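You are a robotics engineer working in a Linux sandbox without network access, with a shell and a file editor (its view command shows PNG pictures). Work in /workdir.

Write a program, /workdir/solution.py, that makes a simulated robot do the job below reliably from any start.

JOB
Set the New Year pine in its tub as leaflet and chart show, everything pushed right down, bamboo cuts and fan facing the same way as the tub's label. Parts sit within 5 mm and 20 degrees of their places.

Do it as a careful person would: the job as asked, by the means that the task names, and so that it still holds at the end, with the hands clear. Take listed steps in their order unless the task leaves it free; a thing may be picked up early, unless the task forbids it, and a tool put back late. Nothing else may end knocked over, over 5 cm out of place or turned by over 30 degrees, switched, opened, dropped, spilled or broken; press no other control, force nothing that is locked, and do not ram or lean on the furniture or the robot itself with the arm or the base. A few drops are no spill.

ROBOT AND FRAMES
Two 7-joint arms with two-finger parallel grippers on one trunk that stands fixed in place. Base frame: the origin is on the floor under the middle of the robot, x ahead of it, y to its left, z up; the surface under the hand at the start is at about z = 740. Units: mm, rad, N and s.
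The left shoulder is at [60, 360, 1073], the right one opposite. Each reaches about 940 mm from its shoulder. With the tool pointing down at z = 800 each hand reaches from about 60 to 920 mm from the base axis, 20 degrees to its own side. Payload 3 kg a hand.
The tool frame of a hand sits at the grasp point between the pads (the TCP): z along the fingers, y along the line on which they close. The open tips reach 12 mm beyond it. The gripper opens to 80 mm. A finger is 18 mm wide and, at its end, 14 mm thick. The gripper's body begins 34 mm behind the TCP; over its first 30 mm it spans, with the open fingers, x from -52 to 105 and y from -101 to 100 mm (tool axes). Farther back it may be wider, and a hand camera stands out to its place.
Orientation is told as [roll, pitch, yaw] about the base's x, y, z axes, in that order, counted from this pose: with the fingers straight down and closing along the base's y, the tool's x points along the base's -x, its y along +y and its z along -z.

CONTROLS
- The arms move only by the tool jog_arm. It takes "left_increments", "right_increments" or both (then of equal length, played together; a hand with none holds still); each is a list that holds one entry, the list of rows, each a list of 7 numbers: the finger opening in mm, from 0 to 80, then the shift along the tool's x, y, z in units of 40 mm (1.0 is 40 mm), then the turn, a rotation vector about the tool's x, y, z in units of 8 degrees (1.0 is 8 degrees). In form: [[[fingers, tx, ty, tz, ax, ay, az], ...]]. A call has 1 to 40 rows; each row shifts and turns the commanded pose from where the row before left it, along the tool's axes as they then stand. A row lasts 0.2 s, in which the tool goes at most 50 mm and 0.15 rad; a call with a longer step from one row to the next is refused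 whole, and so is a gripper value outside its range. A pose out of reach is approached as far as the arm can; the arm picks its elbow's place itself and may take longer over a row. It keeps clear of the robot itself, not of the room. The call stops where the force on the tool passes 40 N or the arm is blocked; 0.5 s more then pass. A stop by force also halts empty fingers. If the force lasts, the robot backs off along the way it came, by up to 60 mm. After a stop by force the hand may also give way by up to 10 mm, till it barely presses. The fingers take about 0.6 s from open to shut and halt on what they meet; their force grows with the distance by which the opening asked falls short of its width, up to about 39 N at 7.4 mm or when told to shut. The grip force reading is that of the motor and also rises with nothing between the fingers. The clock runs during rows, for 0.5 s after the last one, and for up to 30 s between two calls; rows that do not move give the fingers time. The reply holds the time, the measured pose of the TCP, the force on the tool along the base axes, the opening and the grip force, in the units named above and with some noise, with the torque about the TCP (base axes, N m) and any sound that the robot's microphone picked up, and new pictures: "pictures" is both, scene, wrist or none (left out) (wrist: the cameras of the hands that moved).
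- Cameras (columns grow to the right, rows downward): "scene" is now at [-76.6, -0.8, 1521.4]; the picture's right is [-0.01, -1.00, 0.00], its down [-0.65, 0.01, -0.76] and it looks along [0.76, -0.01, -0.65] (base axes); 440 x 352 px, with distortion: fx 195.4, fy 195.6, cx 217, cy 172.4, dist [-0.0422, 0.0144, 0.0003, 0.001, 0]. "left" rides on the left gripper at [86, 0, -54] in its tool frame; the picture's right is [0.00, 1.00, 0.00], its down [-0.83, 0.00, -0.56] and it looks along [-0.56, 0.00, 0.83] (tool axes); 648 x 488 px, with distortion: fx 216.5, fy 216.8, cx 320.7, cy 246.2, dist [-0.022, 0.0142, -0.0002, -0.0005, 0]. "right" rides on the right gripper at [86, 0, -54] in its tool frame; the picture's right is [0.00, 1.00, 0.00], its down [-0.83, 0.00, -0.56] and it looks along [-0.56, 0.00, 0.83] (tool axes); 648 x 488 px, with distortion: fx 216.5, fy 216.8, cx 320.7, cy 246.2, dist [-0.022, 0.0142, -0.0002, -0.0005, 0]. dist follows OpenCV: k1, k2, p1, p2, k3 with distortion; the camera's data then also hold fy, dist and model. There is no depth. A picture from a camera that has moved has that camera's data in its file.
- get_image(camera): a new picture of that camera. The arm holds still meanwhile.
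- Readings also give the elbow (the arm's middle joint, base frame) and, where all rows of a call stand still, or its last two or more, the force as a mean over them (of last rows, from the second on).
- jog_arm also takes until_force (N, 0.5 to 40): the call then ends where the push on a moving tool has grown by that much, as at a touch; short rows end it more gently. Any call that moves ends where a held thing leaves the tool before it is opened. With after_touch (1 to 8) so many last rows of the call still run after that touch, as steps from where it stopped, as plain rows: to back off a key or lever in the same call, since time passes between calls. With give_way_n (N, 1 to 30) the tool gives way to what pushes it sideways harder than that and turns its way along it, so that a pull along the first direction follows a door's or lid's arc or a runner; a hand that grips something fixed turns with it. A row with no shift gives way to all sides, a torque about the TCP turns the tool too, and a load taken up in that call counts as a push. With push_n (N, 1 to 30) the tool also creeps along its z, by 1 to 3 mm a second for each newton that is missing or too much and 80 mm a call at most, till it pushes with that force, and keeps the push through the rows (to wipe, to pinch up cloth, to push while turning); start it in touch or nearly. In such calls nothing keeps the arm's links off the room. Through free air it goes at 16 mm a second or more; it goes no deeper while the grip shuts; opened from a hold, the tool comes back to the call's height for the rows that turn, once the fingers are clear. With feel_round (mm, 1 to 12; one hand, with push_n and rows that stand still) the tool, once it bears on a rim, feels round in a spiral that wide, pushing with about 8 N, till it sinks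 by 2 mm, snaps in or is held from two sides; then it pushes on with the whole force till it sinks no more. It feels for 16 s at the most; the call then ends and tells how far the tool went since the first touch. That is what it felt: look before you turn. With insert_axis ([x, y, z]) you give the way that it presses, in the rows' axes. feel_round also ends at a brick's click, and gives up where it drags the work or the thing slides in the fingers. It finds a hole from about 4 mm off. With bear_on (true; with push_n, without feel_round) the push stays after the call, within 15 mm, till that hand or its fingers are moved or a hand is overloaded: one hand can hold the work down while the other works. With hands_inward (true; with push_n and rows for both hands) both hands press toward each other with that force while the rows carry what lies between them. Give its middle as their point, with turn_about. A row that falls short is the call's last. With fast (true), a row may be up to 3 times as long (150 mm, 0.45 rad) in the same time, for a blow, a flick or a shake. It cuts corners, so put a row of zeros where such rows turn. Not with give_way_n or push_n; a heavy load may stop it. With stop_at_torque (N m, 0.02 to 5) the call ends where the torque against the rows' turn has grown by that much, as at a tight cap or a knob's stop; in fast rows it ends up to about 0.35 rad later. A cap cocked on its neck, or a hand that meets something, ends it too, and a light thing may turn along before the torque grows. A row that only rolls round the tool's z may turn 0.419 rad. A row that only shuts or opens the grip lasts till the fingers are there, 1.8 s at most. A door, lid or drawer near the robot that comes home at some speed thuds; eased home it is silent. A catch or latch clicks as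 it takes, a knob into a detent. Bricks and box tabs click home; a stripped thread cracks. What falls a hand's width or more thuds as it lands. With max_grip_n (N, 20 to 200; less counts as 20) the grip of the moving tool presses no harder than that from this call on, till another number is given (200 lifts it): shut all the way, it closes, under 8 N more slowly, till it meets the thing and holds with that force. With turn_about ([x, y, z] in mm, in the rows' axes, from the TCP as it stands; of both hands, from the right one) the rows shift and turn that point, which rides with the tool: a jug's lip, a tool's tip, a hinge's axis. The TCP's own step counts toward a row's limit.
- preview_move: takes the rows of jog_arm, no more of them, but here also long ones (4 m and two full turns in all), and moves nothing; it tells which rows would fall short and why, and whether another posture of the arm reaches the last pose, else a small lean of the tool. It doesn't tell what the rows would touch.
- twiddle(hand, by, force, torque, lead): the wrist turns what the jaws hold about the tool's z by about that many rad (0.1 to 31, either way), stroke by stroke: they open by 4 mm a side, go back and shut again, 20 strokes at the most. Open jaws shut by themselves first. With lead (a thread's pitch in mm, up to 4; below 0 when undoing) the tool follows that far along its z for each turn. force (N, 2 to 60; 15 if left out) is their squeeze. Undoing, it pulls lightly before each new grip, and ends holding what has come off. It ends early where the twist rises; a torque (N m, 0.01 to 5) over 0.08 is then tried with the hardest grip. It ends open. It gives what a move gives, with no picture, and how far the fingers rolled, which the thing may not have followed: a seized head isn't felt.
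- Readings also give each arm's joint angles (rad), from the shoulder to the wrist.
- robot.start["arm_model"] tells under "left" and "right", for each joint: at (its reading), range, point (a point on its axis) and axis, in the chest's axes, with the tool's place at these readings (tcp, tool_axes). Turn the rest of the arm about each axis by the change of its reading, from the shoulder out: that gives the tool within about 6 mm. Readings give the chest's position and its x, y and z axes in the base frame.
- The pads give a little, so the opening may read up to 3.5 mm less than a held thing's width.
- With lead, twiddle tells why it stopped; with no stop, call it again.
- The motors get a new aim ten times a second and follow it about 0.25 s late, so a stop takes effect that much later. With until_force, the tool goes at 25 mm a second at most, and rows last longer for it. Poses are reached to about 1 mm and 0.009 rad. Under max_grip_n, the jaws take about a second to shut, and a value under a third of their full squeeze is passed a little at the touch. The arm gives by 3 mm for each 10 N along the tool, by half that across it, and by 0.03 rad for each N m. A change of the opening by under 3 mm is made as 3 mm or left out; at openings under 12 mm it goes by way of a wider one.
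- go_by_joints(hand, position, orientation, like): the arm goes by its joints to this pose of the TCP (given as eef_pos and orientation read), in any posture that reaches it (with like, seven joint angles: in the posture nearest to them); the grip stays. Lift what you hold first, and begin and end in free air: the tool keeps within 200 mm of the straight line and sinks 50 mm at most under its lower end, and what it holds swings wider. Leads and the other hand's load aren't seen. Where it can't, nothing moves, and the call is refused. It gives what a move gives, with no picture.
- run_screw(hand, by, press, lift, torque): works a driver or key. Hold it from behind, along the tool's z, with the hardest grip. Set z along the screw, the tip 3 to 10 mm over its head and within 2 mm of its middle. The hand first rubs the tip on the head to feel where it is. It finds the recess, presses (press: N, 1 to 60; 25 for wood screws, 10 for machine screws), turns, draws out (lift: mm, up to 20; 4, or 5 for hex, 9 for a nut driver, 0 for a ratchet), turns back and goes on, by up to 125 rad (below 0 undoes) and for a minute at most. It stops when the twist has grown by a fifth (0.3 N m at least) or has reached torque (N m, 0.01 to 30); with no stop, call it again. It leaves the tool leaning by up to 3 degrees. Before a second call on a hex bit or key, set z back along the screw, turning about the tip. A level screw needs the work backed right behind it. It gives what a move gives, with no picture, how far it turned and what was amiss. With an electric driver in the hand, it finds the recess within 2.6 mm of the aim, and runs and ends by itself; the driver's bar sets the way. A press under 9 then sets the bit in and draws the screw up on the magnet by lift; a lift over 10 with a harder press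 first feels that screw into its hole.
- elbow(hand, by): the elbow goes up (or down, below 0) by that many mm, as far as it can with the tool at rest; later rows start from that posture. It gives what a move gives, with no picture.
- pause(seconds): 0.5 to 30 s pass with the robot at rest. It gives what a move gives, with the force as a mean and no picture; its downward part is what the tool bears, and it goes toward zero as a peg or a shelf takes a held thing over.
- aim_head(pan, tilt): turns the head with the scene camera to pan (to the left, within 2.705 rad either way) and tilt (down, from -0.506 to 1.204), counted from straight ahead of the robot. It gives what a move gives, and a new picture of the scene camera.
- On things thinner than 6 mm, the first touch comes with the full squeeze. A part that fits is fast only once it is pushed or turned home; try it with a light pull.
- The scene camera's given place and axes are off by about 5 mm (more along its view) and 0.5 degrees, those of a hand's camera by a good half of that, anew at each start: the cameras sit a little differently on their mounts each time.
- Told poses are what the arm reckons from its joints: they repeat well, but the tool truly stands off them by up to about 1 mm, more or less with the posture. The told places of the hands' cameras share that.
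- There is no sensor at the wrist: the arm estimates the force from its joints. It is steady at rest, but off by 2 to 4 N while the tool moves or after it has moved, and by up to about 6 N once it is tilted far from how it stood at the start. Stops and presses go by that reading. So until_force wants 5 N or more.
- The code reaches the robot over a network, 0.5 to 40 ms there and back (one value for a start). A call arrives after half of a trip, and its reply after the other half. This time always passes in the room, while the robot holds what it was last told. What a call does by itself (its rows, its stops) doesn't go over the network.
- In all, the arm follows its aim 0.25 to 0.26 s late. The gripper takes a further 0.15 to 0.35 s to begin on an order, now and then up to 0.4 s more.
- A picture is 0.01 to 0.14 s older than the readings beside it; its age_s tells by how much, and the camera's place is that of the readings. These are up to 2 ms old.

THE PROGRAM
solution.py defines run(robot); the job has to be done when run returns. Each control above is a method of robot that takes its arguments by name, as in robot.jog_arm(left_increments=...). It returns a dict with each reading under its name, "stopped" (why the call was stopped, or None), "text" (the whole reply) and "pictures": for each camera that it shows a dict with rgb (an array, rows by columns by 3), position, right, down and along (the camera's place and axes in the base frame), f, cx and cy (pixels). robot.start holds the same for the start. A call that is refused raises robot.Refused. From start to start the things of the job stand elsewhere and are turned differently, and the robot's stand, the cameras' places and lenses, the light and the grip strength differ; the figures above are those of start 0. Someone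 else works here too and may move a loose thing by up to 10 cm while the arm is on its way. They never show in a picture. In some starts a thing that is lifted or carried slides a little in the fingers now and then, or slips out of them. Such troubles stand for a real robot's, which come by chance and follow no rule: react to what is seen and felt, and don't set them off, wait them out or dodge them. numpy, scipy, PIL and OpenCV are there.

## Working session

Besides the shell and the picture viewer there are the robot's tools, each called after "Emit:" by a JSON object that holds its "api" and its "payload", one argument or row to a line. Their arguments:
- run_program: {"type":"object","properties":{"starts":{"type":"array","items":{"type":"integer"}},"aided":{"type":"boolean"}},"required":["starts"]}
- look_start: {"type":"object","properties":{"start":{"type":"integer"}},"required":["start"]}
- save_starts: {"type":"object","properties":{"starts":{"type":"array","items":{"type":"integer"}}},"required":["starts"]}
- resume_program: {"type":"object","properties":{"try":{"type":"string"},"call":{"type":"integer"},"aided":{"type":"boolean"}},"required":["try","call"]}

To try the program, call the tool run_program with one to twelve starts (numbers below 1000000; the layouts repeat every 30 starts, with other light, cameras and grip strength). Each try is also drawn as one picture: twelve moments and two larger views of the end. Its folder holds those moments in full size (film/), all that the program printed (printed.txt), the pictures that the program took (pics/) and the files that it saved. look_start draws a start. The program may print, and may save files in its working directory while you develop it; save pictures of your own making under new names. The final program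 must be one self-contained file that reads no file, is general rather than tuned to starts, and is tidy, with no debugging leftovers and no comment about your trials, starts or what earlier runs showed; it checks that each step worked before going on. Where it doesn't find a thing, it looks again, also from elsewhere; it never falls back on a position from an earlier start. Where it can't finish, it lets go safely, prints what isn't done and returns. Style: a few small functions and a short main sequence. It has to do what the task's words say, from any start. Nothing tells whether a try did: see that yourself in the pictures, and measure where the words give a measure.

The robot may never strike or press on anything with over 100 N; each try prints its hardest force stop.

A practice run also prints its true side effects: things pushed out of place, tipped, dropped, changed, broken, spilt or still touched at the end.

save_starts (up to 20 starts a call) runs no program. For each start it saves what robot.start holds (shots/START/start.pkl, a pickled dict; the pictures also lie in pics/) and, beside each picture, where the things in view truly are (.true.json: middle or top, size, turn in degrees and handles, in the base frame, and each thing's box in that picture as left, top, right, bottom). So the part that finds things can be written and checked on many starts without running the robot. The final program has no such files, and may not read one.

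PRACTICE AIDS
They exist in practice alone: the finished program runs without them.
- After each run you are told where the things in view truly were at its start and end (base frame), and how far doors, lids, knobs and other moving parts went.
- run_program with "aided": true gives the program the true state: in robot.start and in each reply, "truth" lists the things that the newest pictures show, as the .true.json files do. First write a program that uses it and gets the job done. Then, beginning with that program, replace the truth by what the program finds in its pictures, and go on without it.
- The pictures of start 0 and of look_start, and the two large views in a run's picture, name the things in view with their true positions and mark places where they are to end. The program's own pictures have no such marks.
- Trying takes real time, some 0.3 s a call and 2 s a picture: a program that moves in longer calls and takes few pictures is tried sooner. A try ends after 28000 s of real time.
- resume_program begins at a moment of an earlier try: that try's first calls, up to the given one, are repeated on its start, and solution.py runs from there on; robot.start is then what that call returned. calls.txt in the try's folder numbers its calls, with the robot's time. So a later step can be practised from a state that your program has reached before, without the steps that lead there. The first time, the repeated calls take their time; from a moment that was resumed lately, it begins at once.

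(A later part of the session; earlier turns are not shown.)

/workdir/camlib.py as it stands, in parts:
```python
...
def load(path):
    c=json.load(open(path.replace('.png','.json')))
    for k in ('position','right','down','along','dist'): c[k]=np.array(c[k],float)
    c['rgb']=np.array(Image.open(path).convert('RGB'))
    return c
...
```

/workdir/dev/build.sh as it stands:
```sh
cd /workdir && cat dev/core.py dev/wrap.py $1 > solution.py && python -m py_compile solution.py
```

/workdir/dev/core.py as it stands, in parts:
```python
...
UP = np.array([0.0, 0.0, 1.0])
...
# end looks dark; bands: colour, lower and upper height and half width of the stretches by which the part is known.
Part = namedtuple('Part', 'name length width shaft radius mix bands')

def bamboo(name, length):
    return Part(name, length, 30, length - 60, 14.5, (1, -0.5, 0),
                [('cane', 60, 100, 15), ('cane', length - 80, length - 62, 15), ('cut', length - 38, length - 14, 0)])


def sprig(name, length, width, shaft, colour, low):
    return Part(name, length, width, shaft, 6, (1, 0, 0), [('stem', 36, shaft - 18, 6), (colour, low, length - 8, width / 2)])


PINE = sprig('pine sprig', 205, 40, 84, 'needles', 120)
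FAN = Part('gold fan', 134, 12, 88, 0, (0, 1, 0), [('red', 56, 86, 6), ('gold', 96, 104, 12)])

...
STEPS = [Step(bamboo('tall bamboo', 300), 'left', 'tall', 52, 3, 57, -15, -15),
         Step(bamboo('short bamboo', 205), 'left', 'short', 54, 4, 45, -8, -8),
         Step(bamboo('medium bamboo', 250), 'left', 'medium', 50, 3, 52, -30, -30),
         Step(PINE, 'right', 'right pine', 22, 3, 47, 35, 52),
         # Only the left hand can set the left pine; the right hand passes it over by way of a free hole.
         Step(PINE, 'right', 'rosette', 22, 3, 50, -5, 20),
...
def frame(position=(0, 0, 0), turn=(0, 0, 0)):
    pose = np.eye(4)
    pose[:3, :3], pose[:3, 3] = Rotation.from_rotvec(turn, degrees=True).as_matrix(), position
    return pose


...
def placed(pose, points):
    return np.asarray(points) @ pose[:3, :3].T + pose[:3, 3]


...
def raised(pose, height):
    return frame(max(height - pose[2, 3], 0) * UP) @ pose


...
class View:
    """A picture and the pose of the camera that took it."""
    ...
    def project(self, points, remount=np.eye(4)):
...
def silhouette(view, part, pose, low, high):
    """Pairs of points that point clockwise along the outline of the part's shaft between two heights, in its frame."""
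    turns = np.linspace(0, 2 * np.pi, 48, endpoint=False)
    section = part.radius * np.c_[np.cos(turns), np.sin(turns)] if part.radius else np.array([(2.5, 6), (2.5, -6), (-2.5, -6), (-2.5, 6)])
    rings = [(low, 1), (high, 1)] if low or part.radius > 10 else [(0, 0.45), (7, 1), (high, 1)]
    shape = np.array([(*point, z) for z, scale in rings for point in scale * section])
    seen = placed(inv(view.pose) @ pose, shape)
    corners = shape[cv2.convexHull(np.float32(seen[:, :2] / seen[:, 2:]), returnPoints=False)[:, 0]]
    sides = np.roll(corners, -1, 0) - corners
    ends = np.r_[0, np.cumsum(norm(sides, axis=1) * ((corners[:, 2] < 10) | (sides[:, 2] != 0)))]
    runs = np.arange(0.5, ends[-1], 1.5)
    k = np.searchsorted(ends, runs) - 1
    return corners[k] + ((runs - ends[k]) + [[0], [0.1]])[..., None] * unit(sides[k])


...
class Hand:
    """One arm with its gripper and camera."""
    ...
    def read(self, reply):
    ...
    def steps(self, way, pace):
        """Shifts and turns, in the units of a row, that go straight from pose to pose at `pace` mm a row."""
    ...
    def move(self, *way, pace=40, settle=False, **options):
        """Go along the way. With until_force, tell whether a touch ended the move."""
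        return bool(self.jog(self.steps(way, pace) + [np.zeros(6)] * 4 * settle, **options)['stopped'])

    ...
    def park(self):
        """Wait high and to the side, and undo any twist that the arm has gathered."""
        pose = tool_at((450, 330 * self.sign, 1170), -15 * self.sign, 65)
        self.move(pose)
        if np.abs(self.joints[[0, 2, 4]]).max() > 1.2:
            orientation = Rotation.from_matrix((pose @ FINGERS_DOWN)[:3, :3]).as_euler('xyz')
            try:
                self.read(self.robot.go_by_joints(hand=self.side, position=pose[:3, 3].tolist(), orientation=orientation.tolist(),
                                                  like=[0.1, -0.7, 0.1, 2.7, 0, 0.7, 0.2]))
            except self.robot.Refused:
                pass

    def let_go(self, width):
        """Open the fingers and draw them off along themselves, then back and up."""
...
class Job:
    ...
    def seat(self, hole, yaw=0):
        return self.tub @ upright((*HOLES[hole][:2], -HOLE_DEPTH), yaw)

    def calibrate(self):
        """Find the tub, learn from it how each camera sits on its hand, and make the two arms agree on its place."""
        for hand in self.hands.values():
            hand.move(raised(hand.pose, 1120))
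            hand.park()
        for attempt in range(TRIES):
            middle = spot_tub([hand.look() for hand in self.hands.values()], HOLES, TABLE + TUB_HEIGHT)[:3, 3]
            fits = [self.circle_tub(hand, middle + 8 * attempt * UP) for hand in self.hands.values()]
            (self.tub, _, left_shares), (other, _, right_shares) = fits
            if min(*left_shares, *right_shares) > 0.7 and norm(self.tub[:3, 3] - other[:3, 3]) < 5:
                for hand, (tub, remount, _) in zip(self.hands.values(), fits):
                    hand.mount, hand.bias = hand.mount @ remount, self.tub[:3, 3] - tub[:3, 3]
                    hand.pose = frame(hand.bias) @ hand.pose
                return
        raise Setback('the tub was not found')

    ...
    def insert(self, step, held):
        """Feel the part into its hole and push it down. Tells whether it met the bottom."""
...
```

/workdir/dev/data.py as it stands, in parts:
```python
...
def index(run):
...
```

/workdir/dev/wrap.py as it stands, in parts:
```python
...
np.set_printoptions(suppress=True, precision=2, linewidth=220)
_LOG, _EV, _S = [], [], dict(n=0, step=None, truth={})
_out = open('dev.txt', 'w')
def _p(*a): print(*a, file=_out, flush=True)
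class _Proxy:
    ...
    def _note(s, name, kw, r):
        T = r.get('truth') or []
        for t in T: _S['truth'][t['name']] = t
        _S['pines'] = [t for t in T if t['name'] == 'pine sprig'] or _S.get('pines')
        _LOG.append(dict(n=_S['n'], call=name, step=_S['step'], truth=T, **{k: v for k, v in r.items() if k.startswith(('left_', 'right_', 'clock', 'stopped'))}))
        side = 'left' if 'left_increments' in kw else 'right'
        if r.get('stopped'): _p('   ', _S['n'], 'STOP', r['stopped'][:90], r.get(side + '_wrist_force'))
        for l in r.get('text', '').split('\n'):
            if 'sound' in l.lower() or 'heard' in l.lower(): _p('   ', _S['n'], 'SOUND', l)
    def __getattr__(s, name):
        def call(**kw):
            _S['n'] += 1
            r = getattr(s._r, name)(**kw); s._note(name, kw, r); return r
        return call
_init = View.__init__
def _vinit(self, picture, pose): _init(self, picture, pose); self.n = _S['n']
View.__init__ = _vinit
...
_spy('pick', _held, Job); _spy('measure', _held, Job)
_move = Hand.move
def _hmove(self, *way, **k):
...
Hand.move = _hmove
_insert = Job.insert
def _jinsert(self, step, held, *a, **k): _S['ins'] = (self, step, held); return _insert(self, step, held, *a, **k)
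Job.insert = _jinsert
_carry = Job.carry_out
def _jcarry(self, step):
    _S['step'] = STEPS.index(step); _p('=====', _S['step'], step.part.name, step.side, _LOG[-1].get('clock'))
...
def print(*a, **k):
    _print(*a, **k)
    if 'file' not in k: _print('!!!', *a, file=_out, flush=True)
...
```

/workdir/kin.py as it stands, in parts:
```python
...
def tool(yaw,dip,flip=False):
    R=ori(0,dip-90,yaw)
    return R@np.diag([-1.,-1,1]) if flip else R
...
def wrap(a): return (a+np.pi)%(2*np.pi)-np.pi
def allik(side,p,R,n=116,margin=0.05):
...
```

```bash
cd /workdir && cat runs/013_start1/dev.txt | sed 's/  */ /g'
```

```text
 6 spot_tub [-4. -5. 0. -1.] 
 12 spot_tub [ 0. -3. 0. -1.] 
 12 fit_tub [ 0.06 0.09 0.25 -0.57] [0.98 1. 1. 1. ] [ 1.22 -1.78 1.67] 
 18 spot_tub [-2. -1. 0. -1.] 
 18 fit_tub [ 0.16 0.62 0. -0.48] [1. 1. 1. 1.] [-2.38 -1.21 2.41] 
===== 0 tall bamboo left 40.2
 21 resemblance 0.81 
 21 spot_part [772. 360. 748.25] 
 25 fit_shaft foot [772.48 358.89 748.26] lean [-0.74 0.27] yaw 0.0 | mid-true [ 0.54 -0.39 0.24] tilt 0 yaw 0.0 [0.78 0.86] 
 25 faced 1.5 
 29 pick foot off [-0.98 -0.62 -0.11] lean [0.14 0.19] gap 29.1 
 32 fit_shaft foot [541.63 148.31 773.04] lean [0.88 0.54] yaw 14.9 | mid-true [-0.07 -0.28 3.01] tilt 1 yaw 13.0 [0.8 1. ] 
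 33 measure foot off [-3.78 -1.49 1.94] lean [0.88 0.49] gap 29.1 
 34 fit_tub [ 0.42 -0.05 0.25 -0.55] [0.72] 9 holes 
 34 fit_tub [ 0.37 -0.15 0.25 -0.55] [1.] 1 holes 
 37 free [-1.02 -0.9 35.59] [-0.6, 1.5, -0.9]
 38 STOP stopped in row 12 (left hand): the force on the tool changed by as much as was asked; the [-0.9, 0.0, 0.3]
 38 touch [-1.22 -1.1 2.19] [-0.9, 0.0, 0.3]
 41 resemblance 0.78 
 END [ 0.01 -0.8 0. ] tilt 0 yaw -2.0 [790.0, 1090.0] tub [700.0, 25.0] 1.0
===== 1 short bamboo left 96.0
 46 resemblance 0.84 
 46 spot_part [769. 279. 748.25] 
 50 fit_shaft foot [771.38 279.38 748.26] lean [-1.01 0.25] yaw 0.0 | mid-true [-0.43 -0.17 0.74] tilt 0 yaw 0.0 [0.95 0.96] 
 50 faced 1.5 
 54 pick foot off [-0.18 0.47 0.66] lean [ 0.09 -0.22] gap 29.1 
 57 fit_shaft foot [543.17 150.52 772.67] lean [0.82 0.23] yaw 7.9 | mid-true [-0.36 -0.08 3.15] tilt 1 yaw 6.0 [0.92 1. ] 
 58 measure foot off [-1.96 0.34 3.45] lean [1.14 0.03] gap 29.1 
 59 fit_tub [ 0.29 -0.06 0.25 -0.62] [0.7] 8 holes 
 59 fit_tub [ 0.31 -0.13 0.25 -0.62] [1.] 1 holes 
 62 free [-0.1 -0.37 35.57] [0.3, 1.1, -0.9]
 63 STOP stopped in row 12 (left hand): the force on the tool changed by as much as was asked; the [-0.4, 1.0, -0.7]
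 63 touch [-0.33 -0.68 2.77] [-0.4, 1.0, -0.7]
 66 resemblance 0.77 
 67 SHORT left [ 85. -179.9 -66.1] [ 450. 330. 1170.] [ 0.79 -0. -0.22 1.99 2.71 -0.57 -2.47]
 END [-0.32 -0.71 -0.5 ] tilt 0 yaw -2.0 [790.0, 995.0] tub [700.0, 25.0] 1.0
===== 2 medium bamboo left 154.2
 71 resemblance 0.56 
 71 spot_part [772. 198. 748.25] 
 75 fit_shaft foot [770.32 199.11 748.26] lean [-0.3 0.23] yaw 0.0 | mid-true [-0.33 -0.4 0.25] tilt 0 yaw 0.0 [0.88 0.94] 
 75 faced 1.0 
 79 pick foot off [ 0.21 -1.56 0.03] lean [0.02 0.28] gap 29.1 
 82 fit_shaft foot [544.34 148.32 773.93] lean [0.18 0.36] yaw 30.1 | mid-true [-0.27 0.1 2.93] tilt 0 yaw 29.0 [0.84 1. ] 
 83 measure foot off [-1.21 -1.65 2.53] lean [0.4 0.49] gap 29.1 
 84 fit_tub [ 0.31 0.03 0.25 -0.53] [0.82] 7 holes 
 84 fit_tub [ 0.23 0.11 0.25 -0.53] [1.] 1 holes 
 87 free [-1.14 0.34 36.66] [-0.5, 0.0, -1.7]
 88 STOP stopped in row 12 (left hand): the force on the tool changed by as much as was asked; the [-1.1, 1.4, -2.0]
 88 touch [-0.68 0.51 2.47] [-1.1, 1.4, -2.0]
 91 resemblance 0.81 
 END [0.32 0.29 0. ] tilt 0 yaw -1.0 [790.0, 1040.0] tub [700.0, 25.0] 1.0
===== 3 pine sprig right 206.7
 95 resemblance 0.56 
 95 spot_part [ 775. -198. 748.25] 
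 99 fit_shaft foot [ 771.26 -199.23 748.26] lean [0.46 0.25] yaw -0.0 | mid-true [ 0.08 0.21 -0.25] tilt 2 yaw 0.0 [1. 1.] 
 103 pick foot off [-0.5 0.05 0.72] lean [ 0.03 -0.06] gap 39.0 
 106 fit_shaft foot [ 542.93 -150.38 770.02] lean [0.78 0.12] yaw -35.1 | mid-true [-0.67 -0.16 0.51] tilt 1 yaw -35.0 [1. 1.] 
 107 measure foot off [-2.48 -0.16 0.47] lean [0.75 0.12] gap 39.0 
 108 fit_tub [-0.32 0.29 0.25 -0.55] [0.86] 6 holes 
 108 fit_tub [-0.35 0.3 0.25 -0.55] [1.] 1 holes 
 111 free [ 0.64 -0.06 35.69] [-1.3, -0.4, 1.1]
 112 STOP stopped in row 12 (right hand): the force on the tool changed by as much as was asked; the [-1.4, -0.6, 2.0]
 112 touch [ 0.63 -0.36 -0.21] [-1.4, -0.6, 2.0]
 115 resemblance 0.66 
 END [1.97 2.64 0.5 ] tilt 2 yaw 16.0 [789.0, 996.0] tub [700.0, 25.0] 1.0
===== 4 pine sprig right 264.6
 120 resemblance 0.57 
 120 spot_part [ 772. -360. 748.25] 
 124 fit_shaft foot [ 771.05 -360.69 748.27] lean [-0.07 1.42] yaw 0.0 | mid-true [ 0.93 -0.15 -0.27] tilt 1 yaw 0.0 [1. 0.98] 
 128 pick foot off [ 0.48 0.23 -1.36] lean [ 0.05 -0.03] gap 39.0 
 131 fit_shaft foot [ 544.02 -151.95 768.84] lean [0.21 0.61] yaw 4.8 | mid-true [-0.6 0.13 0.34] tilt 0 yaw 5.0 [1. 1.] 
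 132 measure foot off [-0.66 -0.45 -1.12] lean [0.21 0.21] gap 39.0 
 133 fit_tub [ 0.58 0.16 0.25 -0.52] [0.96] 5 holes 
 133 fit_tub [ 0.59 0.17 0.25 -0.52] [1.] 1 holes 
 136 free [-1.53 -0.28 35.77] [-1.4, -0.4, -0.2]
 137 STOP stopped in row 12 (right hand): the force on the tool changed by as much as was asked; the [-2.2, 0.7, 2.3]
 137 touch [-1.32 0.02 -0.13] [-2.2, 0.7, 2.3]
 140 resemblance 0.68 
 END [-0.01 0.98 -0.5 ] tilt 0 yaw 25.0 [790.0, 995.0] tub [700.0, 25.0] 1.0
===== 5 pine sprig left 318.0
 144 fit_shaft foot [643.39 24.96 790.25] lean [0.01 0.14] yaw 0.5 | mid-true [-0.59 0.2 0.75] tilt 0 yaw 26.0 [0.81 0.97] 
 148 pick foot off [ 1.18 -1.73 0.18] lean [-0.36 0.21] gap 38.7 
 151 fit_shaft foot [545.8 149.06 767.95] lean [-0.28 0.35] yaw 24.9 | mid-true [-0.71 -0.32 -0.55] tilt 0 yaw 50.0 [1. 1.] 
 152 measure foot off [ 1.37 -1.42 -0.34] lean [-0.37 0.43] gap 38.7 
 153 fit_tub [-0. 0.27 0.25 -0.55] [1.] 5 holes 
 153 fit_tub [-0.03 0.28 0.25 -0.55] [1.] 1 holes 
 156 free [ 0.69 -1.05 36.29] [-0.6, 2.1, -2.9]
 157 STOP stopped in row 12 (left hand): the force on the tool changed by as much as was asked; the [-1.6, 1.9, -1.6]
 157 touch [ 1.22 -0.3 -0.51] [-1.6, 1.9, -1.6]
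 160 resemblance 0.61 
 END [-1.97 0.66 0.5 ] tilt 2 yaw -7.0 [789.0, 996.0] tub [700.0, 25.0] 1.0
===== 6 gold fan left 363.8
 164 resemblance 0.47 
 164 spot_part [625. 222. 748.25] 
 168 fit_shaft foot [629.02 220.06 748.26] lean [-0.54 -0.11] yaw -0.0 | mid-true [-0.61 -0.07 0.25] tilt 1 yaw 0.0 [1. 1.] 
 168 faced -0.0 
 172 pick foot off [ 0.12 -0.42 0.01] lean [-0.16 -0.39] gap 11.5 
 175 fit_shaft foot [545.93 150.59 767.56] lean [-0.88 0.46] yaw -0.2 | mid-true [-0.09 0.13 -2.45] tilt 1 yaw 0.0 [0.9 0.75] 
 176 measure foot off [ 1.74 -0.26 -2.73] lean [-0.95 0.26] gap 11.5 
 177 fit_tub [ 0.45 0.31 0.25 -0.61] [1.] 4 holes 
 177 fit_tub [ 0.6 0.23 0.25 -0.61] [1.] 1 holes 
 180 free [ 0.52 0.12 36.01] [-1.0, 1.5, -2.0]
 181 STOP stopped in row 12 (left hand): the force on the tool changed by as much as was asked; the [-1.1, 1.6, -1.2]
 181 touch [ 0.45 0.2 -2.8 ] [-1.1, 1.6, -1.2]
 184 resemblance 0.70 
 END [-1. 1.28 0. ] tilt 1 yaw 0.0 [790.0, 924.0] tub [700.0, 25.0] 1.0
===== 7 purple rosette right 420.6
 189 resemblance 0.32 
 189 spot_part [ 637. -321. 748.25] 
 193 fit_shaft foot [ 630.1 -320.37 748.25] lean [-0.07 -0.06] yaw -0.0 | mid-true [ 0.04 -0.42 0.75] tilt 0 yaw 0.0 [1. 1.] 
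 197 pick foot off [-1.15 0.03 -0.5 ] lean [ 0.27 -0.31] gap 46.7 
 200 fit_shaft foot [ 545.66 -149.39 770.57] lean [-0.19 0.5 ] yaw -5.0 | mid-true [-0.5 0.03 0.07] tilt 1 yaw -5.0 [1. 1.] 
 201 measure foot off [-1.22 -0.01 -0.39] lean [0.32 0.19] gap 46.7 
 202 fit_tub [-0.39 -0.41 0.25 -0.55] [1.] 3 holes 
 202 fit_tub [-0.35 -0.4 0.25 -0.55] [1.] 1 holes 
 205 free [ 0.37 -0.81 35.62] [-2.5, -2.6, 2.2]
 206 STOP stopped in row 12 (right hand): the force on the tool changed by as much as was asked; the [-1.7, 0.3, 1.8]
 206 touch [ 0.36 0.19 -0.28] [-1.7, 0.3, 1.8]
 209 resemblance 0.41 
 END [-1.01 0.98 0.5 ] tilt 1 yaw -18.0 [790.0, 887.0] tub [700.0, 25.0] 1.0
===== 8 red berry sprig right 475.0
 213 resemblance 0.49 
 213 spot_part [ 631. -219. 748.25] 
 217 fit_shaft foot [ 630.67 -220.63 748.26] lean [-0.21 0.21] yaw 0.0 | mid-true [ 0.37 -0.33 0.75] tilt 0 yaw 0.0 [1. 1.] 
 221 STOP stopped in row 3 (right hand): the held thing left the tool; the commanded pose is now the [-2.2, 0.4, 0.9]
!!! red berry sprig: it slipped out of the fingers
 225 SHORT right [ 43.21 55.08 -67.65] [ 450. -330. 1170.] [ 0.72 -0.25 -0.41 2.21 2.86 -0.57 -2.87]
 229 resemblance 0.46 
 229 spot_part [ 631. -219. 748.25] 
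 233 fit_shaft foot [ 629.81 -220.46 748.27] lean [-0.51 1.41] yaw 0.0 | mid-true [ 1.09 -0.45 -0.26] tilt 2 yaw -8.0 [1. 1.] 
 237 pick foot off [ 0.62 -0.45 -0.04] lean [-0.14 0.17] gap 33.3 
 240 fit_shaft foot [ 545.32 -151.33 769.92] lean [-0.37 0.59] yaw -9.9 | mid-true [-0.21 -0.5 -0.59] tilt 1 yaw -18.0 [1. 0.99] 
 241 measure foot off [ 0.63 -1.11 -0.53] lean [-0.38 0.59] gap 33.3 
 242 fit_tub [ 0.05 -0.19 0.25 -0.55] [0.5] 2 holes 
 242 fit_tub [ 0.06 -0.18 0.25 -0.55] [1.] 1 holes 
 245 free [-0.76 -0.25 35.55] [-2.4, 0.0, 0.7]
 246 STOP stopped in row 12 (right hand): the force on the tool changed by as much as was asked; the [-1.0, 1.0, 0.9]
 246 touch [-0.69 0.64 -0.65] [-1.0, 1.0, 0.9]
 249 resemblance 0.57 
 END [-0.91 0.48 -0.5 ] tilt 0 yaw 1.0 [790.0, 953.0] tub [700.0, 25.0] 1.0
===== 9 plum blossom sprig right 569.2
 254 resemblance 0.52 
 254 spot_part [ 769. -279. 748.25] 
 258 fit_shaft foot [ 769.9 -280.26 748.25] lean [0.01 0. ] yaw -0.0 | mid-true [-0.08 -0.26 0.75] tilt 0 yaw 0.0 [1. 1.] 
 262 pick foot off [-0.46 0.13 0.5 ] lean [-0. -0.] gap 34.2 
 265 fit_shaft foot [ 545.41 -150.63 768.83] lean [0.2 0.23] yaw -4.9 | mid-true [-0.27 -0.25 0.33] tilt 1 yaw -13.0 [1. 0.99] 
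 266 measure foot off [-0.3 -0.16 0.47] lean [0.31 0.15] gap 33.3 
 267 fit_tub [ 0.04 -0.5 0.25 -0.55] [1.] 1 holes 
 267 fit_tub [ 0.04 -0.51 0.25 -0.55] [1.] 1 holes 
 270 free [-0.6 -0.11 35.48] [-2.1, 0.1, 1.7]
 271 STOP stopped in row 12 (right hand): the force on the tool changed by as much as was asked; the [-2.7, 0.4, 2.7]
 271 touch [-0.72 1.1 -0.01] [-2.7, 0.4, 2.7]
 274 resemblance 0.61 
 END [-0.1 0.5 0.5] tilt 0 yaw -2.0 [790.0, 973.0] tub [700.0, 25.0] 1.0
```

```bash
cd /workdir && cp dev/core.py dev/core_v3a.py
cat > dev/rp.py <<'E'
import sys,glob,pickle,time; sys.path.insert(0,'/workdir/dev')
from core import *
import core
from PIL import Image
np.set_printoptions(suppress=True,precision=2,linewidth=220)
PARTS={s.part.name:s.part for s in STEPS}
def unpack(a,run):
    if isinstance(a,dict) and 'view' in a:
        f=glob.glob(f"{run}/pics/{a['view']:03d}_*.png")[0]
        v=View(dict(rgb=np.array(Image.open(f).convert('RGB')),f=a['focal'][0],fy=a['focal'][1],cx=a['centre'][0],cy=a['centre'][1],dist=a['dist']),a['pose']); v.file=f; return v
    if isinstance(a,dict) and 'kind' in a: return PARTS[a['name']] if a['kind']=='Part' else STEPS[a['name']]
    if isinstance(a,list): return [unpack(b,run) for b in a]
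    return a
def events(run,f,step=None):
    return [e for e in pickle.load(open(run+'/log.pkl','rb'))[1] if e['f']==f and (step is None or e['step'] in step)]
def yaw(p): return np.degrees(np.arctan2(p[1,0],p[0,0]))
def true(e,part,near):
    L=e['pines'] if part.name=='pine sprig' else [e['truth'][part.name]]
    return min(L,key=lambda t:norm(t['centre']-near))
def crop(w,a,S,size,pts=()):
    c=a-np.array(size)/2; M=np.array([[S,0,-c[0]*S],[0,S,-c[1]*S]]); im=cv2.warpAffine(w.rgb,M,(size[0]*S,size[1]*S),flags=cv2.INTER_CUBIC).clip(0,255).astype(np.uint8)
    for P,col in pts:
        for p in P: cv2.circle(im,tuple(((p-c)*S).round().astype(int)),1,col,-1)
    return np.ascontiguousarray(im[::-1,::-1])
E
cat > dev/r1.py <<'E'
from rp import *
run=sys.argv[1]; rows=[[],[]]
for e in events(run,'fit_shaft',[0,1,3,6]):
    V,part,pose,span,pv,sp=unpack(e['args'],run)
    if span[0]: continue
    p=e['result'][0]
    for r,w in zip(rows,V):
        r.append(crop(w,w.project(placed(p,6*UP)),8,(40,50),[(w.project(placed(p,silhouette(w,part,p,*span)[0])),(0,255,255))]))
cv2.imwrite('v.png',np.vstack([np.hstack(r) for r in rows])[...,::-1])
E
python dev/r1.py runs/013_start1; ls runs/013_start1/pics | wc -l
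```

```text
212
Traceback (most recent call last):
  File "/workdir/dev/r1.py", line 4, in <module>
    V,part,pose,span,pv,sp=unpack(e['args'],run)
                           ~~~~~~^^^^^^^^^^^^^^^
  File "/workdir/dev/rp.py", line 12, in unpack
    if isinstance(a,list): return [unpack(b,run) for b in a]
                                   ~~~~~~^^^^^^^
  File "/workdir/dev/rp.py", line 12, in unpack
    if isinstance(a,list): return [unpack(b,run) for b in a]
                                   ~~~~~~^^^^^^^
  File "/workdir/dev/rp.py", line 9, in unpack
    f=glob.glob(f"{run}/pics/{a['view']:03d}_*.png")[0]
      ~~~~~~~~~~~~~~~~~~~~~~~~~~~~~~~~~~~~~~~~~~~~~~^^^
IndexError: list index out of range
```

```bash
cd /workdir && ls runs/013_start1/pics/*.png | xargs -n1 basename | head -40 | tr '\n' ' '; python - <<'E'
import pickle
L,E=pickle.load(open('runs/013_start1/log.pkl','rb'))
print([l['n'] for l in L if l['truth']][:40])
E
```

```text
000_left.png 000_right.png 000_scene.png 005_left.png 007_right.png 008_left.png 010_left.png 011_left.png 013_left.png 017_right.png 018_right.png 020_right.png 021_right.png 025_left.png 027_left.png 028_left.png 032_left.png 033_left.png 040_left.png 042_right.png 046_left.png 056_left.png 060_left.png 061_left.png 062_left.png 066_left.png 067_left.png 074_left.png 075_right.png 079_left.png 088_left.png 092_left.png 094_left.png 095_left.png 098_left.png 100_left.png 106_left.png 107_right.png 111_left.png 119_left.png [0, 1, 2, 3, 4, 5, 6, 7, 8, 9, 10, 11, 12, 13, 14, 15, 16, 17, 18, 19, 20, 21, 22, 23, 24, 25, 26, 27, 28, 29, 30, 31, 32, 33, 34, 35, 36, 37, 38, 39]xargs: basename: terminated by signal 13
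```

```bash
cd /workdir && python - <<'E'
s=open('dev/wrap.py').read()
s=s.replace("self.n = _S['n']","self.n = _S['pics']").replace("dict(n=0,","dict(n=0, pics=0,").replace("r = getattr(s._r, name)(**kw); s._note","r = getattr(s._r, name)(**kw); _S['pics'] += len(r.get('pictures') or {}); s._note")
open('dev/wrap.py','w').write(s)
s=open('dev/rp.py').read()
s=s.replace("""f=glob.glob(f"{run}/pics/{a['view']:03d}_*.png")[0]""","""F=sorted(glob.glob(f"{run}/pics/*.png"),key=lambda f:int(f.split('/')[-1].split('_')[0]))[2:]
        if '013_' in run:
            k=min(range(1,len(F)),key=lambda k:norm(json.load(open(F[k][:-3]+'json'))['position']-a['pose'][:3,3])+abs(k-a['view']*len(F)/275)); f=F[k]
        else: f=F[a['view']]""").replace("import sys,","import json,sys,")
open('dev/rp.py','w').write(s)
E
python dev/r1.py runs/013_start1
```

```text
(no output)
```

View /workdir/v.png

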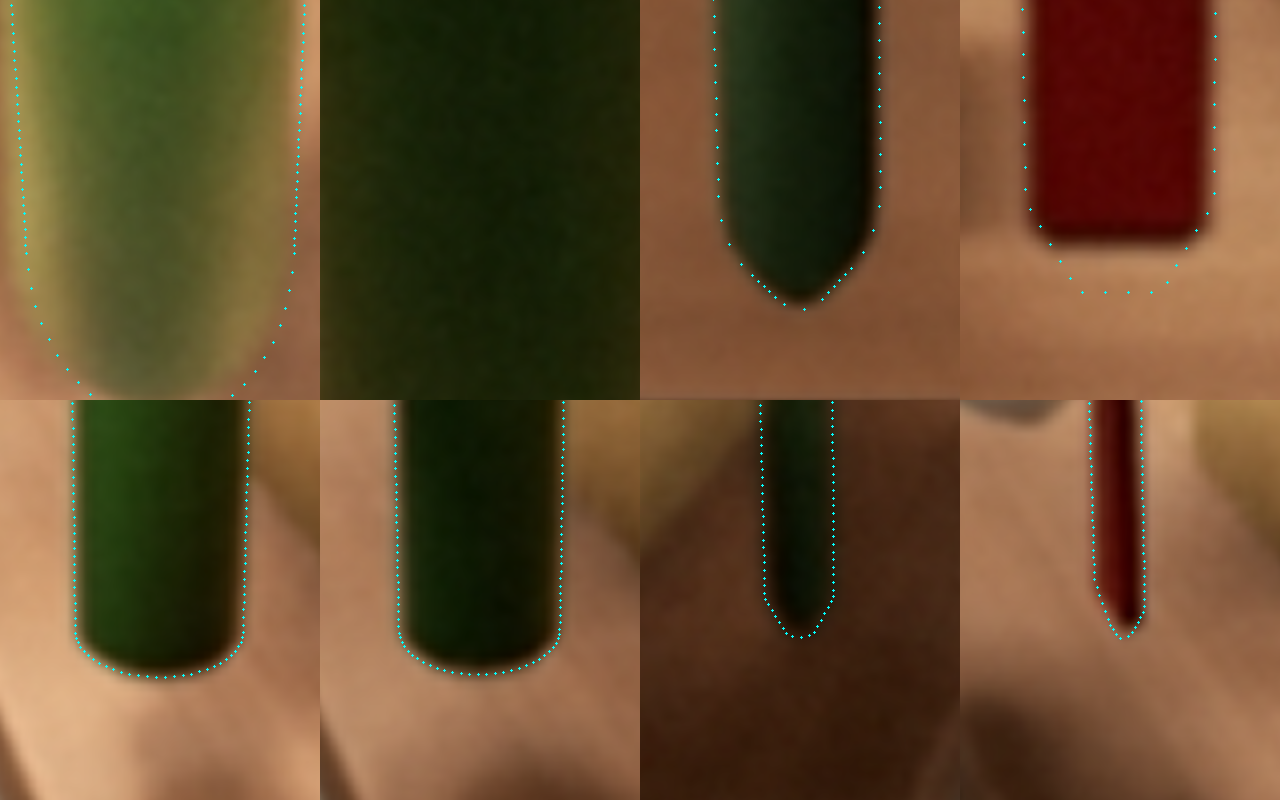

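```bash
cd /workdir && python - <<'E'
from kin import *
np.set_printoptions(suppress=True,precision=2,linewidth=200)
for p in ((450,330,1170),(480,330,1130),(450,330,1120)):
  for dip in (45,50,55):
    Q=allik('left',p,tool(-15,dip),n=400,margin=-0.3)
    for flip in (0,1):
        S=Q[(np.abs(Q[:,4])>1.57)==flip]; 
        if len(S): print(p,dip,flip,S[np.argmin(np.abs(S[:,0])+np.abs(S[:,2]))])
E
python - <<'E'
import pickle,numpy as np
L,E=pickle.load(open('/workdir/runs/013_start1/log.pkl','rb'))
for l in L[43:70]+L[210:228]:
    s='left' if l['n']<100 else 'right'
    print(l['n'],l['call'][:3],l[s+'_eef_pos'],np.degrees(l[s+'_orientation']).round(),np.round(l[s+'_joint angles'],1))
E
```

```text
(450, 330, 1170) 45 0 [ 0.06 -0.92  0.01  2.88  0.35  0.43 -0.45]
(450, 330, 1170) 45 1 [ 0.11 -0.51 -0.16  2.33 -2.86 -0.58 -3.65]
(450, 330, 1170) 50 0 [ 0.05 -0.9   0.01  2.83  0.27  0.54 -0.39]
(450, 330, 1170) 50 1 [ 0.   -0.45 -0.07  2.27 -2.85 -0.67 -3.65]
(450, 330, 1170) 55 0 [ 0.01 -0.87  0.04  2.77  0.26  0.65 -0.38]
(450, 330, 1170) 55 1 [-0.01 -0.39 -0.04  2.2  -2.9  -0.76 -3.58]
(480, 330, 1130) 45 0 [ 0.11 -0.73  0.    2.88  0.47  0.24 -0.56]
(480, 330, 1130) 45 1 [-0.33 -0.4   0.09  2.41 -2.35 -0.54  2.08]
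(480, 330, 1130) 50 0 [ 0.08 -0.73  0.    2.84  0.34  0.36 -0.46]
(480, 330, 1130) 50 1 [ 0.14 -0.35 -0.19  2.28 -2.87 -0.55 -3.65]
(480, 330, 1130) 55 0 [ 0.06 -0.71  0.    2.79  0.25  0.48 -0.39]
(480, 330, 1130) 55 1 [-0.   -0.29 -0.05  2.21 -2.87 -0.65 -3.63]
(450, 330, 1120) 45 0 [ 0.11 -0.85  0.    2.98  0.43  0.26 -0.52]
(450, 330, 1120) 45 1 [-0.25 -0.49  0.01  2.51 -2.38 -0.53  2.08]
(450, 330, 1120) 50 0 [ 0.08 -0.84 -0.    2.93  0.32  0.38 -0.43]
(450, 330, 1120) 50 1 [ 0.12 -0.44 -0.17  2.38 -2.88 -0.54 -3.65]
(450, 330, 1120) 55 0 [ 0.06 -0.82  0.    2.88  0.24  0.5  -0.38]
(450, 330, 1120) 55 1 [-0.01 -0.38 -0.05  2.32 -2.86 -0.63 -3.65]
43 go_ [450.3, 330.1, 1169.8] [  0. -25. -15.] [ 0.3 -0.8 -0.2  2.7 -0.1  0.8 -0.1]
44 jog [547.4, 356.4, 1019.4] [  0. -25. -12.] [ 0.4 -0.3 -0.4  2.7  0.   0.3 -0.2]
45 jog [551.2, 277.5, 1018.5] [ -0. -25.   0.] [ 0.2 -0.2 -0.   2.6 -0.2  0.3  0.4]
46 jog [548.9, 200.3, 1019.8] [  0. -25.  12.] [ 0.1 -0.2  0.2  2.5 -0.5  0.4  0.9]
47 jog [549.2, 200.5, 1080.1] [  0. -25.  12.] [ 0.2 -0.3  0.2  2.5 -0.3  0.6  0.8]
48 jog [675.7, 292.0, 1059.2] [  0. -45.  -8.] [-0.   0.1  0.2  2.4  0.2 -0.1 -0.2]
49 jog [687.6, 235.0, 989.0] [  0. -45.  -8.] [ 0.4  0.3 -0.1  2.3  0.2 -0.2 -0.1]
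50 jog [703.5, 344.3, 989.4] [ -0. -45.  -8.] [-0.4  0.3  0.4  2.3 -0.2 -0.2  0. ]
51 jog [719.6, 284.8, 945.0] [  0. -46.  -6.] [ 0.1  0.4  0.   2.2  0.1 -0.3 -0.1]
52 jog [764.7, 280.6, 898.5] [ -1. -46.  -6.] [ 0.1  0.6  0.   2.   0.1 -0.3 -0.1]
53 jog [764.7, 280.6, 898.5] [ -1. -46.  -6.] [ 0.1  0.6  0.   2.   0.1 -0.3 -0.1]
54 jog [764.1, 281.0, 940.7] [ -1. -46.  -6.] [ 0.1  0.5  0.   2.1  0.1 -0.3 -0.1]
55 jog [540.3, 150.7, 920.2] [ -0. -45.   0.] [ 0.8  0.3 -0.1  2.6  1.  -0.6 -0.3]
56 jog [540.3, 150.8, 920.1] [ -0. -45.   0.] [ 0.8  0.3 -0.1  2.6  1.  -0.6 -0.3]
57 jog [540.2, 150.4, 920.0] [ -0. -45.   0.] [ 0.8  0.3 -0.1  2.6  1.  -0.6 -0.3]
58 jog [540.4, 150.6, 1049.7] [ -0. -45.   0.] [ 0.9  0.1 -0.1  2.3  1.9 -0.5 -1.4]
59 jog [631.7, -28.6, 1047.8] [ -0. -46.  -8.] [ 1.1  0.6 -0.5  1.3  2.9 -0.6 -2.3]
60 jog [706.8, 5.7, 1009.1] [  0. -46.  -8.] [ 0.8  0.8 -0.2  1.1  2.7 -0.6 -2.3]
61 jog [707.9, 7.6, 993.9] [  0. -46.  -8.] [ 0.8  0.8 -0.2  1.2  2.7 -0.5 -2.3]
62 jog [707.4, 6.4, 973.3] [  0. -46.  -8.] [ 0.8  0.8 -0.2  1.2  2.6 -0.5 -2.2]
63 jog [707.2, 6.3, 940.5] [ -0. -46.  -8.] [ 0.8  0.8 -0.2  1.3  2.5 -0.4 -2.1]
64 jog [707.2, 6.4, 940.5] [ -0. -46.  -8.] [ 0.8  0.8 -0.2  1.3  2.5 -0.4 -2.1]
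65 jog [664.4, 12.8, 981.1] [ -0. -46.  -8.] [ 0.9  0.6 -0.3  1.5  2.5 -0.4 -2. ]
66 jog [594.7, 21.5, 1060.8] [ -0. -46.  -8.] [ 1.1  0.4 -0.3  1.7  2.4 -0.5 -1.9]
67 jog [535.0, 150.1, 1103.9] [  0. -38. -11.] [ 0.8 -0.  -0.2  2.   2.7 -0.6 -2.5]
68 go_ [450.0, 330.4, 1169.9] [ -0. -25. -15.] [ 0.3 -0.8 -0.2  2.7 -0.1  0.8 -0.1]
69 jog [547.8, 356.8, 1018.8] [  0. -25. -13.] [ 0.4 -0.3 -0.4  2.7  0.   0.3 -0.3]
210 jog [450.0, -329.8, 1169.4] [  0. -25.  15.] [-0.2 -0.8  0.2  2.6  0.3  0.9 -0.4]
211 jog [545.8, -355.2, 1020.4] [  0. -25.  13.] [-0.2 -0.3  0.2  2.6  0.4  0.3 -0.5]
212 jog [548.0, -277.0, 1019.9] [  0. -25.   0.] [-0.4 -0.3  0.6  2.6  0.2  0.3  0.1]
213 jog [546.0, -197.6, 1020.5] [ -0. -25. -12.] [-0.6 -0.3  0.9  2.5 -0.1  0.4  0.7]
214 jog [546.3, -198.3, 1079.8] [ -0. -25. -12.] [-0.4 -0.4  0.8  2.5  0.   0.6  0.5]
215 jog [540.9, -233.4, 1059.6] [  0. -40.  10.] [-0.  -0.3  0.4  2.7  0.2  0.  -0.1]
216 jog [569.9, -285.8, 978.7] [  0. -40.  10.] [ 0.4 -0.  -0.3  2.7 -0.2 -0.3  0.1]
217 jog [550.5, -177.1, 979.1] [  0. -40.  10.] [ 0.6  0.1 -0.   2.5  1.4 -0.3 -1. ]
218 jog [583.4, -228.0, 934.2] [ -0. -40.  10.] [ 0.4  0.2 -0.   2.6  0.3 -0.4 -0.1]
219 jog [628.2, -219.9, 889.0] [ -0. -40.  10.] [ 0.3  0.4 -0.   2.5  0.2 -0.4 -0.1]
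220 jog [628.2, -219.9, 889.0] [ -0. -40.  10.] [ 0.3  0.4 -0.   2.5  0.2 -0.4 -0.1]
221 jog [627.9, -218.9, 931.1] [ -0. -40.  10.] [ 0.4  0.3 -0.1  2.5  0.3 -0.3 -0.1]
222 jog [628.0, -218.9, 931.0] [ -0. -40.  10.] [ 0.4  0.3 -0.1  2.5  0.3 -0.3 -0.1]
223 jog [589.1, -225.2, 977.2] [ -0. -40.  10.] [ 0.6  0.1 -0.2  2.6  0.6 -0.2 -0.4]
224 jog [521.2, -237.6, 1059.6] [ -0. -40.  10.] [ 1.6 -0.4 -1.   2.4  1.9 -0.6 -1.8]
225 jog [493.3, -274.4, 1102.1] [ -1. -35.  12.] [ 0.7 -0.2 -0.4  2.2  2.9 -0.6 -2.9]
226 go_ [450.0, -330.6, 1170.5] [ -0. -25.  15.] [ 0.3 -0.8 -0.2  2.7 -0.1  0.8 -0.1]
227 jog [525.5, -345.4, 1049.9] [ -0. -25.  11.] [ 0.3 -0.4 -0.3  2.7 -0.1  0.4 -0.1]
```

```bash
cd /workdir && python - <<'E'
s=open('dev/core.py').read()
def rep(a,b):
    global s
    assert s.count(a)==1,(a,s.count(a)); s=s.replace(a,b)
rep("""    rings = [(low, 1), (high, 1)] if low or part.radius > 10 else [(0, 0.45), (7, 1), (high, 1)]
""","""    rings = [(low, 1), (high, 1)] if low else [(0, part.tip[1:]), (part.tip[0], 1), (high, 1)]
""")
rep("for point in scale * section]","for point in section * scale]")
rep("'name length width shaft radius mix bands'","'name length width shaft radius tip mix bands'")
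rep("14.5, (1, -0.5, 0),","14.5, (3, 0.8, 0.8), (1, -0.5, 0),")
rep("shaft, 6, (1, 0, 0),","shaft, 6, (7, 0.45, 0.45), (1, 0, 0),")
rep("88, 0, (0, 1, 0),","88, 0, (4, 0.3, 0.95), (0, 1, 0),")
rep("""        self.move(pose)
        if np.abs(self.joints[[0, 2, 4]]).max() > 1.2:
""","""        self.move(frame((*pose[:2, 3] - self.pose[:2, 3], 0)) @ raised(self.pose, 1090))
        if np.abs(self.joints[[0, 2, 4]]).max() > 1.2:
""")
rep("""            except self.robot.Refused:
                pass
""","""            except self.robot.Refused:
                pass
        self.move(pose)
""")
rep("            hand.move(raised(hand.pose, 1120))\n","            hand.move(raised(hand.pose, 1120))\n")
open('dev/core.py','w').write(s)
s=open('dev/wrap.py').read()
a=s.index("_move = Hand.move"); b=s.index("_insert = Job.insert")
s=s[:a]+'''_steps, _jog = Hand.steps, Hand.jog
def _hsteps(self, way, pace):
    _S['way'] = way; return _steps(self, way, pace)
Hand.steps = _hsteps
def _hjog(self, steps, **k):
    way = _S.pop('way', None)
    if PREVIEW and way and 'until_force' not in k and len(steps) > 3:
        r = self.robot.preview_move(**{self.side + '_increments': [[[float(v) for v in (self.opening, *t)] for t in steps[:40]]]})
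        if r['text'][:60] not in _S.setdefault('seen', set()) or 'short' in r['text'][:200]: _p('    PREVIEW', {a: b for a, b in r.items() if a != 'truth'})
        _S['seen'].add(r['text'][:60])
    r = _jog(self, steps, **k)
    if way and not r['stopped'] and 'until_force' not in k and norm((self.pose - way[-1])[:3, 3]) > 3: _p('   ', _S['n'], 'SHORT', self.side, (self.pose - way[-1])[:3, 3], way[-1][:3, 3], self.joints)
    if _S.get('ins'):
        job, step, held = _S['ins']; d = inv(job.seat(step.hole)) @ self.pose @ held
        _p('   ', _S['n'], 'touch' if r['stopped'] else 'free', d[:3, 3], np.degrees(d[:2, 2]), _LOG[-1][self.side + '_wrist_force'])
    return r
Hand.jog = _hjog
PREVIEW = False
'''+s[b:]
s=s.replace("def _jinsert(self, step, held, *a, **k): _S['ins'] = (self, step, held); return _insert(self, step, held, *a, **k)","""def _jinsert(self, step, held, *a, **k):
    _S['ins'] = (self, step, held)
    try: return _insert(self, step, held, *a, **k)
    finally: _S['ins'] = None""")
s=s.replace("if r.get('stopped'): _p(","if r.get('stopped') and 'as much as was asked' not in r['stopped']: _p(")
s=s.replace("if 'sound' in l.lower() or 'heard' in l.lower():","if 'sound' in l.lower() or 'heard' in l.lower() or 'thud' in l.lower():")
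open('dev/wrap.py','w').write(s)
E
echo "PREVIEW = True" > /tmp/x.py; sh dev/build.sh /tmp/x.py
```

```text
(no output)
```

Emit:
{"api": "run_program", "payload": {
  "starts": [2,9,10],
  "aided": true
}}

```text
start 2: the program ran to its end; ended at 529 s after 433 calls; force stops 0; side effects: none; picture: runs/014_start2/film.png
truly, at the start (base frame, mm): straw tub middle [755.0, -22.0, 790.0], turned -121.0 degrees; tall bamboo middle [770.0, 360.0, 898.0], turned -90.0 degrees; medium bamboo middle [770.0, 200.0, 873.0], turned -90.0 degrees; short bamboo middle [770.0, 280.0, 850.0], turned -90.0 degrees; pine sprig middle [772.0, -199.0, 851.0], turned -90.0 degrees; pine sprig middle [770.0, -358.0, 851.0], turned -90.0 degrees; gold fan middle [629.0, 220.0, 815.0], turned -90.0 degrees; plum blossom sprig middle [770.0, -280.0, 839.0], turned -90.0 degrees; red berry sprig middle [630.0, -220.0, 829.0], turned -90.0 degrees; purple rosette middle [630.0, -320.0, 796.0], turned -90.0 degrees
truly, at the end (base frame, mm): straw tub middle [755.0, -22.0, 790.0], turned -121.0 degrees; tall bamboo middle [795.0, -45.0, 940.0], turned -122.0 degrees; medium bamboo middle [775.0, -12.0, 915.0], turned -121.0 degrees; short bamboo middle [756.0, -44.0, 892.0], turned -121.0 degrees; pine sprig middle [742.0, -84.0, 892.0], turned -103.0 degrees; pine sprig middle [803.0, 18.0, 892.0], turned -130.0 degrees; gold fan middle [629.0, 220.0, 815.0], turned -90.0 degrees; plum blossom sprig middle [770.0, -280.0, 839.0], turned -90.0 degrees; red berry sprig middle [630.0, -220.0, 829.0], turned -90.0 degrees; purple rosette middle [630.0, -320.0, 796.0], turned -90.0 degrees
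gold fan: the fingers did not close on it
gold fan: the fingers did not close on it
gold fan: the fingers did not close on it
gold fan: the fingers did not close on it
gold fan: the fingers did not close on it
Traceback (most recent call last):
  File "solution.py", line 658, in run
    try: _run(_Proxy(robot))
         ~~~~^^^^^^^^^^^^^^^
  File "solution.py", line 553, in run
    job.carry_out(step)
    ~~~~~~~~~~~~~^^^^^^
  File "solution.py", line 646, in _jcarry
    r = _carry(self, step); t = _S['truth'].get('straw tub')
  File "solution.py", line 542, in carry_out
    raise Setback('no try worked')
<run_path>.Setback: no try worked

start 9: the program ran to its end; ended at 223 s after 160 calls; force stops 0; side effects: kd short is still touched; picture: runs/014_start9/film.png
truly, at the start (base frame, mm): straw tub middle [768.0, -19.0, 790.0], turned -60.0 degrees; tall bamboo middle [770.0, 360.0, 898.0], turned -90.0 degrees; medium bamboo middle [770.0, 200.0, 873.0], turned -90.0 degrees; short bamboo middle [770.0, 280.0, 850.0], turned -90.0 degrees; pine sprig middle [772.0, -199.0, 851.0], turned -90.0 degrees; pine sprig middle [770.0, -358.0, 851.0], turned -90.0 degrees; gold fan middle [629.0, 220.0, 815.0], turned -90.0 degrees; plum blossom sprig middle [770.0, -280.0, 839.0], turned -90.0 degrees; red berry sprig middle [630.0, -220.0, 829.0], turned -90.0 degrees; purple rosette middle [630.0, -320.0, 796.0], turned -90.0 degrees
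truly, at the end (base frame, mm): straw tub middle [768.0, -19.0, 790.0], turned -60.0 degrees; tall bamboo middle [807.0, 4.0, 940.0], turned -61.0 degrees; medium bamboo middle [770.0, 200.0, 873.0], turned -90.0 degrees; short bamboo middle [712.0, 12.0, 982.0], turned -71.0 degrees; pine sprig middle [772.0, -199.0, 851.0], turned -90.0 degrees; pine sprig middle [770.0, -358.0, 851.0], turned -90.0 degrees; gold fan middle [629.0, 220.0, 815.0], turned -90.0 degrees; plum blossom sprig middle [770.0, -280.0, 839.0], turned -90.0 degrees; red berry sprig middle [630.0, -220.0, 829.0], turned -90.0 degrees; purple rosette middle [630.0, -320.0, 796.0], turned -90.0 degrees
short bamboo: its foot could not be measured
Traceback (most recent call last):
  File "solution.py", line 658, in run
    try: _run(_Proxy(robot))
         ~~~~^^^^^^^^^^^^^^^
  File "solution.py", line 553, in run
    job.carry_out(step)
    ~~~~~~~~~~~~~^^^^^^
  File "solution.py", line 646, in _jcarry
    r = _carry(self, step); t = _S['truth'].get('straw tub')
  File "solution.py", line 535, in carry_out
    return self.plant(step, attempt)
           ~~~~~~~~~~^^^^^^^^^^^^^^^
  File "solution.py", line 520, in plant
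    held = self.measure(step, held)
  File "solution.py", line 602, in g
    t0 = time.process_time(); r = f(*a, **k)
                                  ~^^^^^^^^^
  File "solution.py", line 479, in measure
    raise Setback('its foot could not be measured')
<run_path>.Setback: its foot could not be measured

start 10: the program ran to its end; ended at 542 s after 430 calls; force stops 0; side effects: none; picture: runs/014_start10/film.png
truly, at the start (base frame, mm): straw tub middle [770.0, -3.0, 790.0], turned -120.0 degrees; tall bamboo middle [770.0, 360.0, 898.0], turned -90.0 degrees; medium bamboo middle [770.0, 200.0, 873.0], turned -90.0 degrees; short bamboo middle [770.0, 280.0, 850.0], turned -90.0 degrees; pine sprig middle [772.0, -198.0, 851.0], turned -90.0 degrees; pine sprig middle [770.0, -358.0, 851.0], turned -90.0 degrees; gold fan middle [629.0, 220.0, 815.0], turned -90.0 degrees; plum blossom sprig middle [770.0, -280.0, 839.0], turned -90.0 degrees; red berry sprig middle [630.0, -220.0, 829.0], turned -90.0 degrees; purple rosette middle [630.0, -320.0, 796.0], turned -90.0 degrees
truly, at the end (base frame, mm): straw tub middle [770.0, -3.0, 790.0], turned -120.0 degrees; tall bamboo middle [810.0, -25.0, 940.0], turned -120.0 degrees; medium bamboo middle [790.0, 7.0, 915.0], turned -122.0 degrees; short bamboo middle [771.0, -24.0, 892.0], turned -119.0 degrees; pine sprig middle [761.0, -63.0, 893.0], turned -103.0 degrees; pine sprig middle [817.0, 38.0, 892.0], turned -126.0 degrees; gold fan middle [629.0, 220.0, 815.0], turned -90.0 degrees; plum blossom sprig middle [770.0, -280.0, 839.0], turned -90.0 degrees; red berry sprig middle [630.0, -220.0, 829.0], turned -90.0 degrees; purple rosette middle [630.0, -320.0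, 796.0], turned -90.0 degrees
gold fan: the fingers did not close on it
gold fan: the fingers did not close on it
gold fan: the fingers did not close on it
gold fan: the fingers did not close on it
gold fan: the fingers did not close on it
Traceback (most recent call last):
  File "solution.py", line 658, in run
    try: _run(_Proxy(robot))
         ~~~~^^^^^^^^^^^^^^^
  File "solution.py", line 553, in run
    job.carry_out(step)
    ~~~~~~~~~~~~~^^^^^^
  File "solution.py", line 646, in _jcarry
    r = _carry(self, step); t = _S['truth'].get('straw tub')
  File "solution.py", line 542, in carry_out
    raise Setback('no try worked')
<run_path>.Setback: no try worked
```

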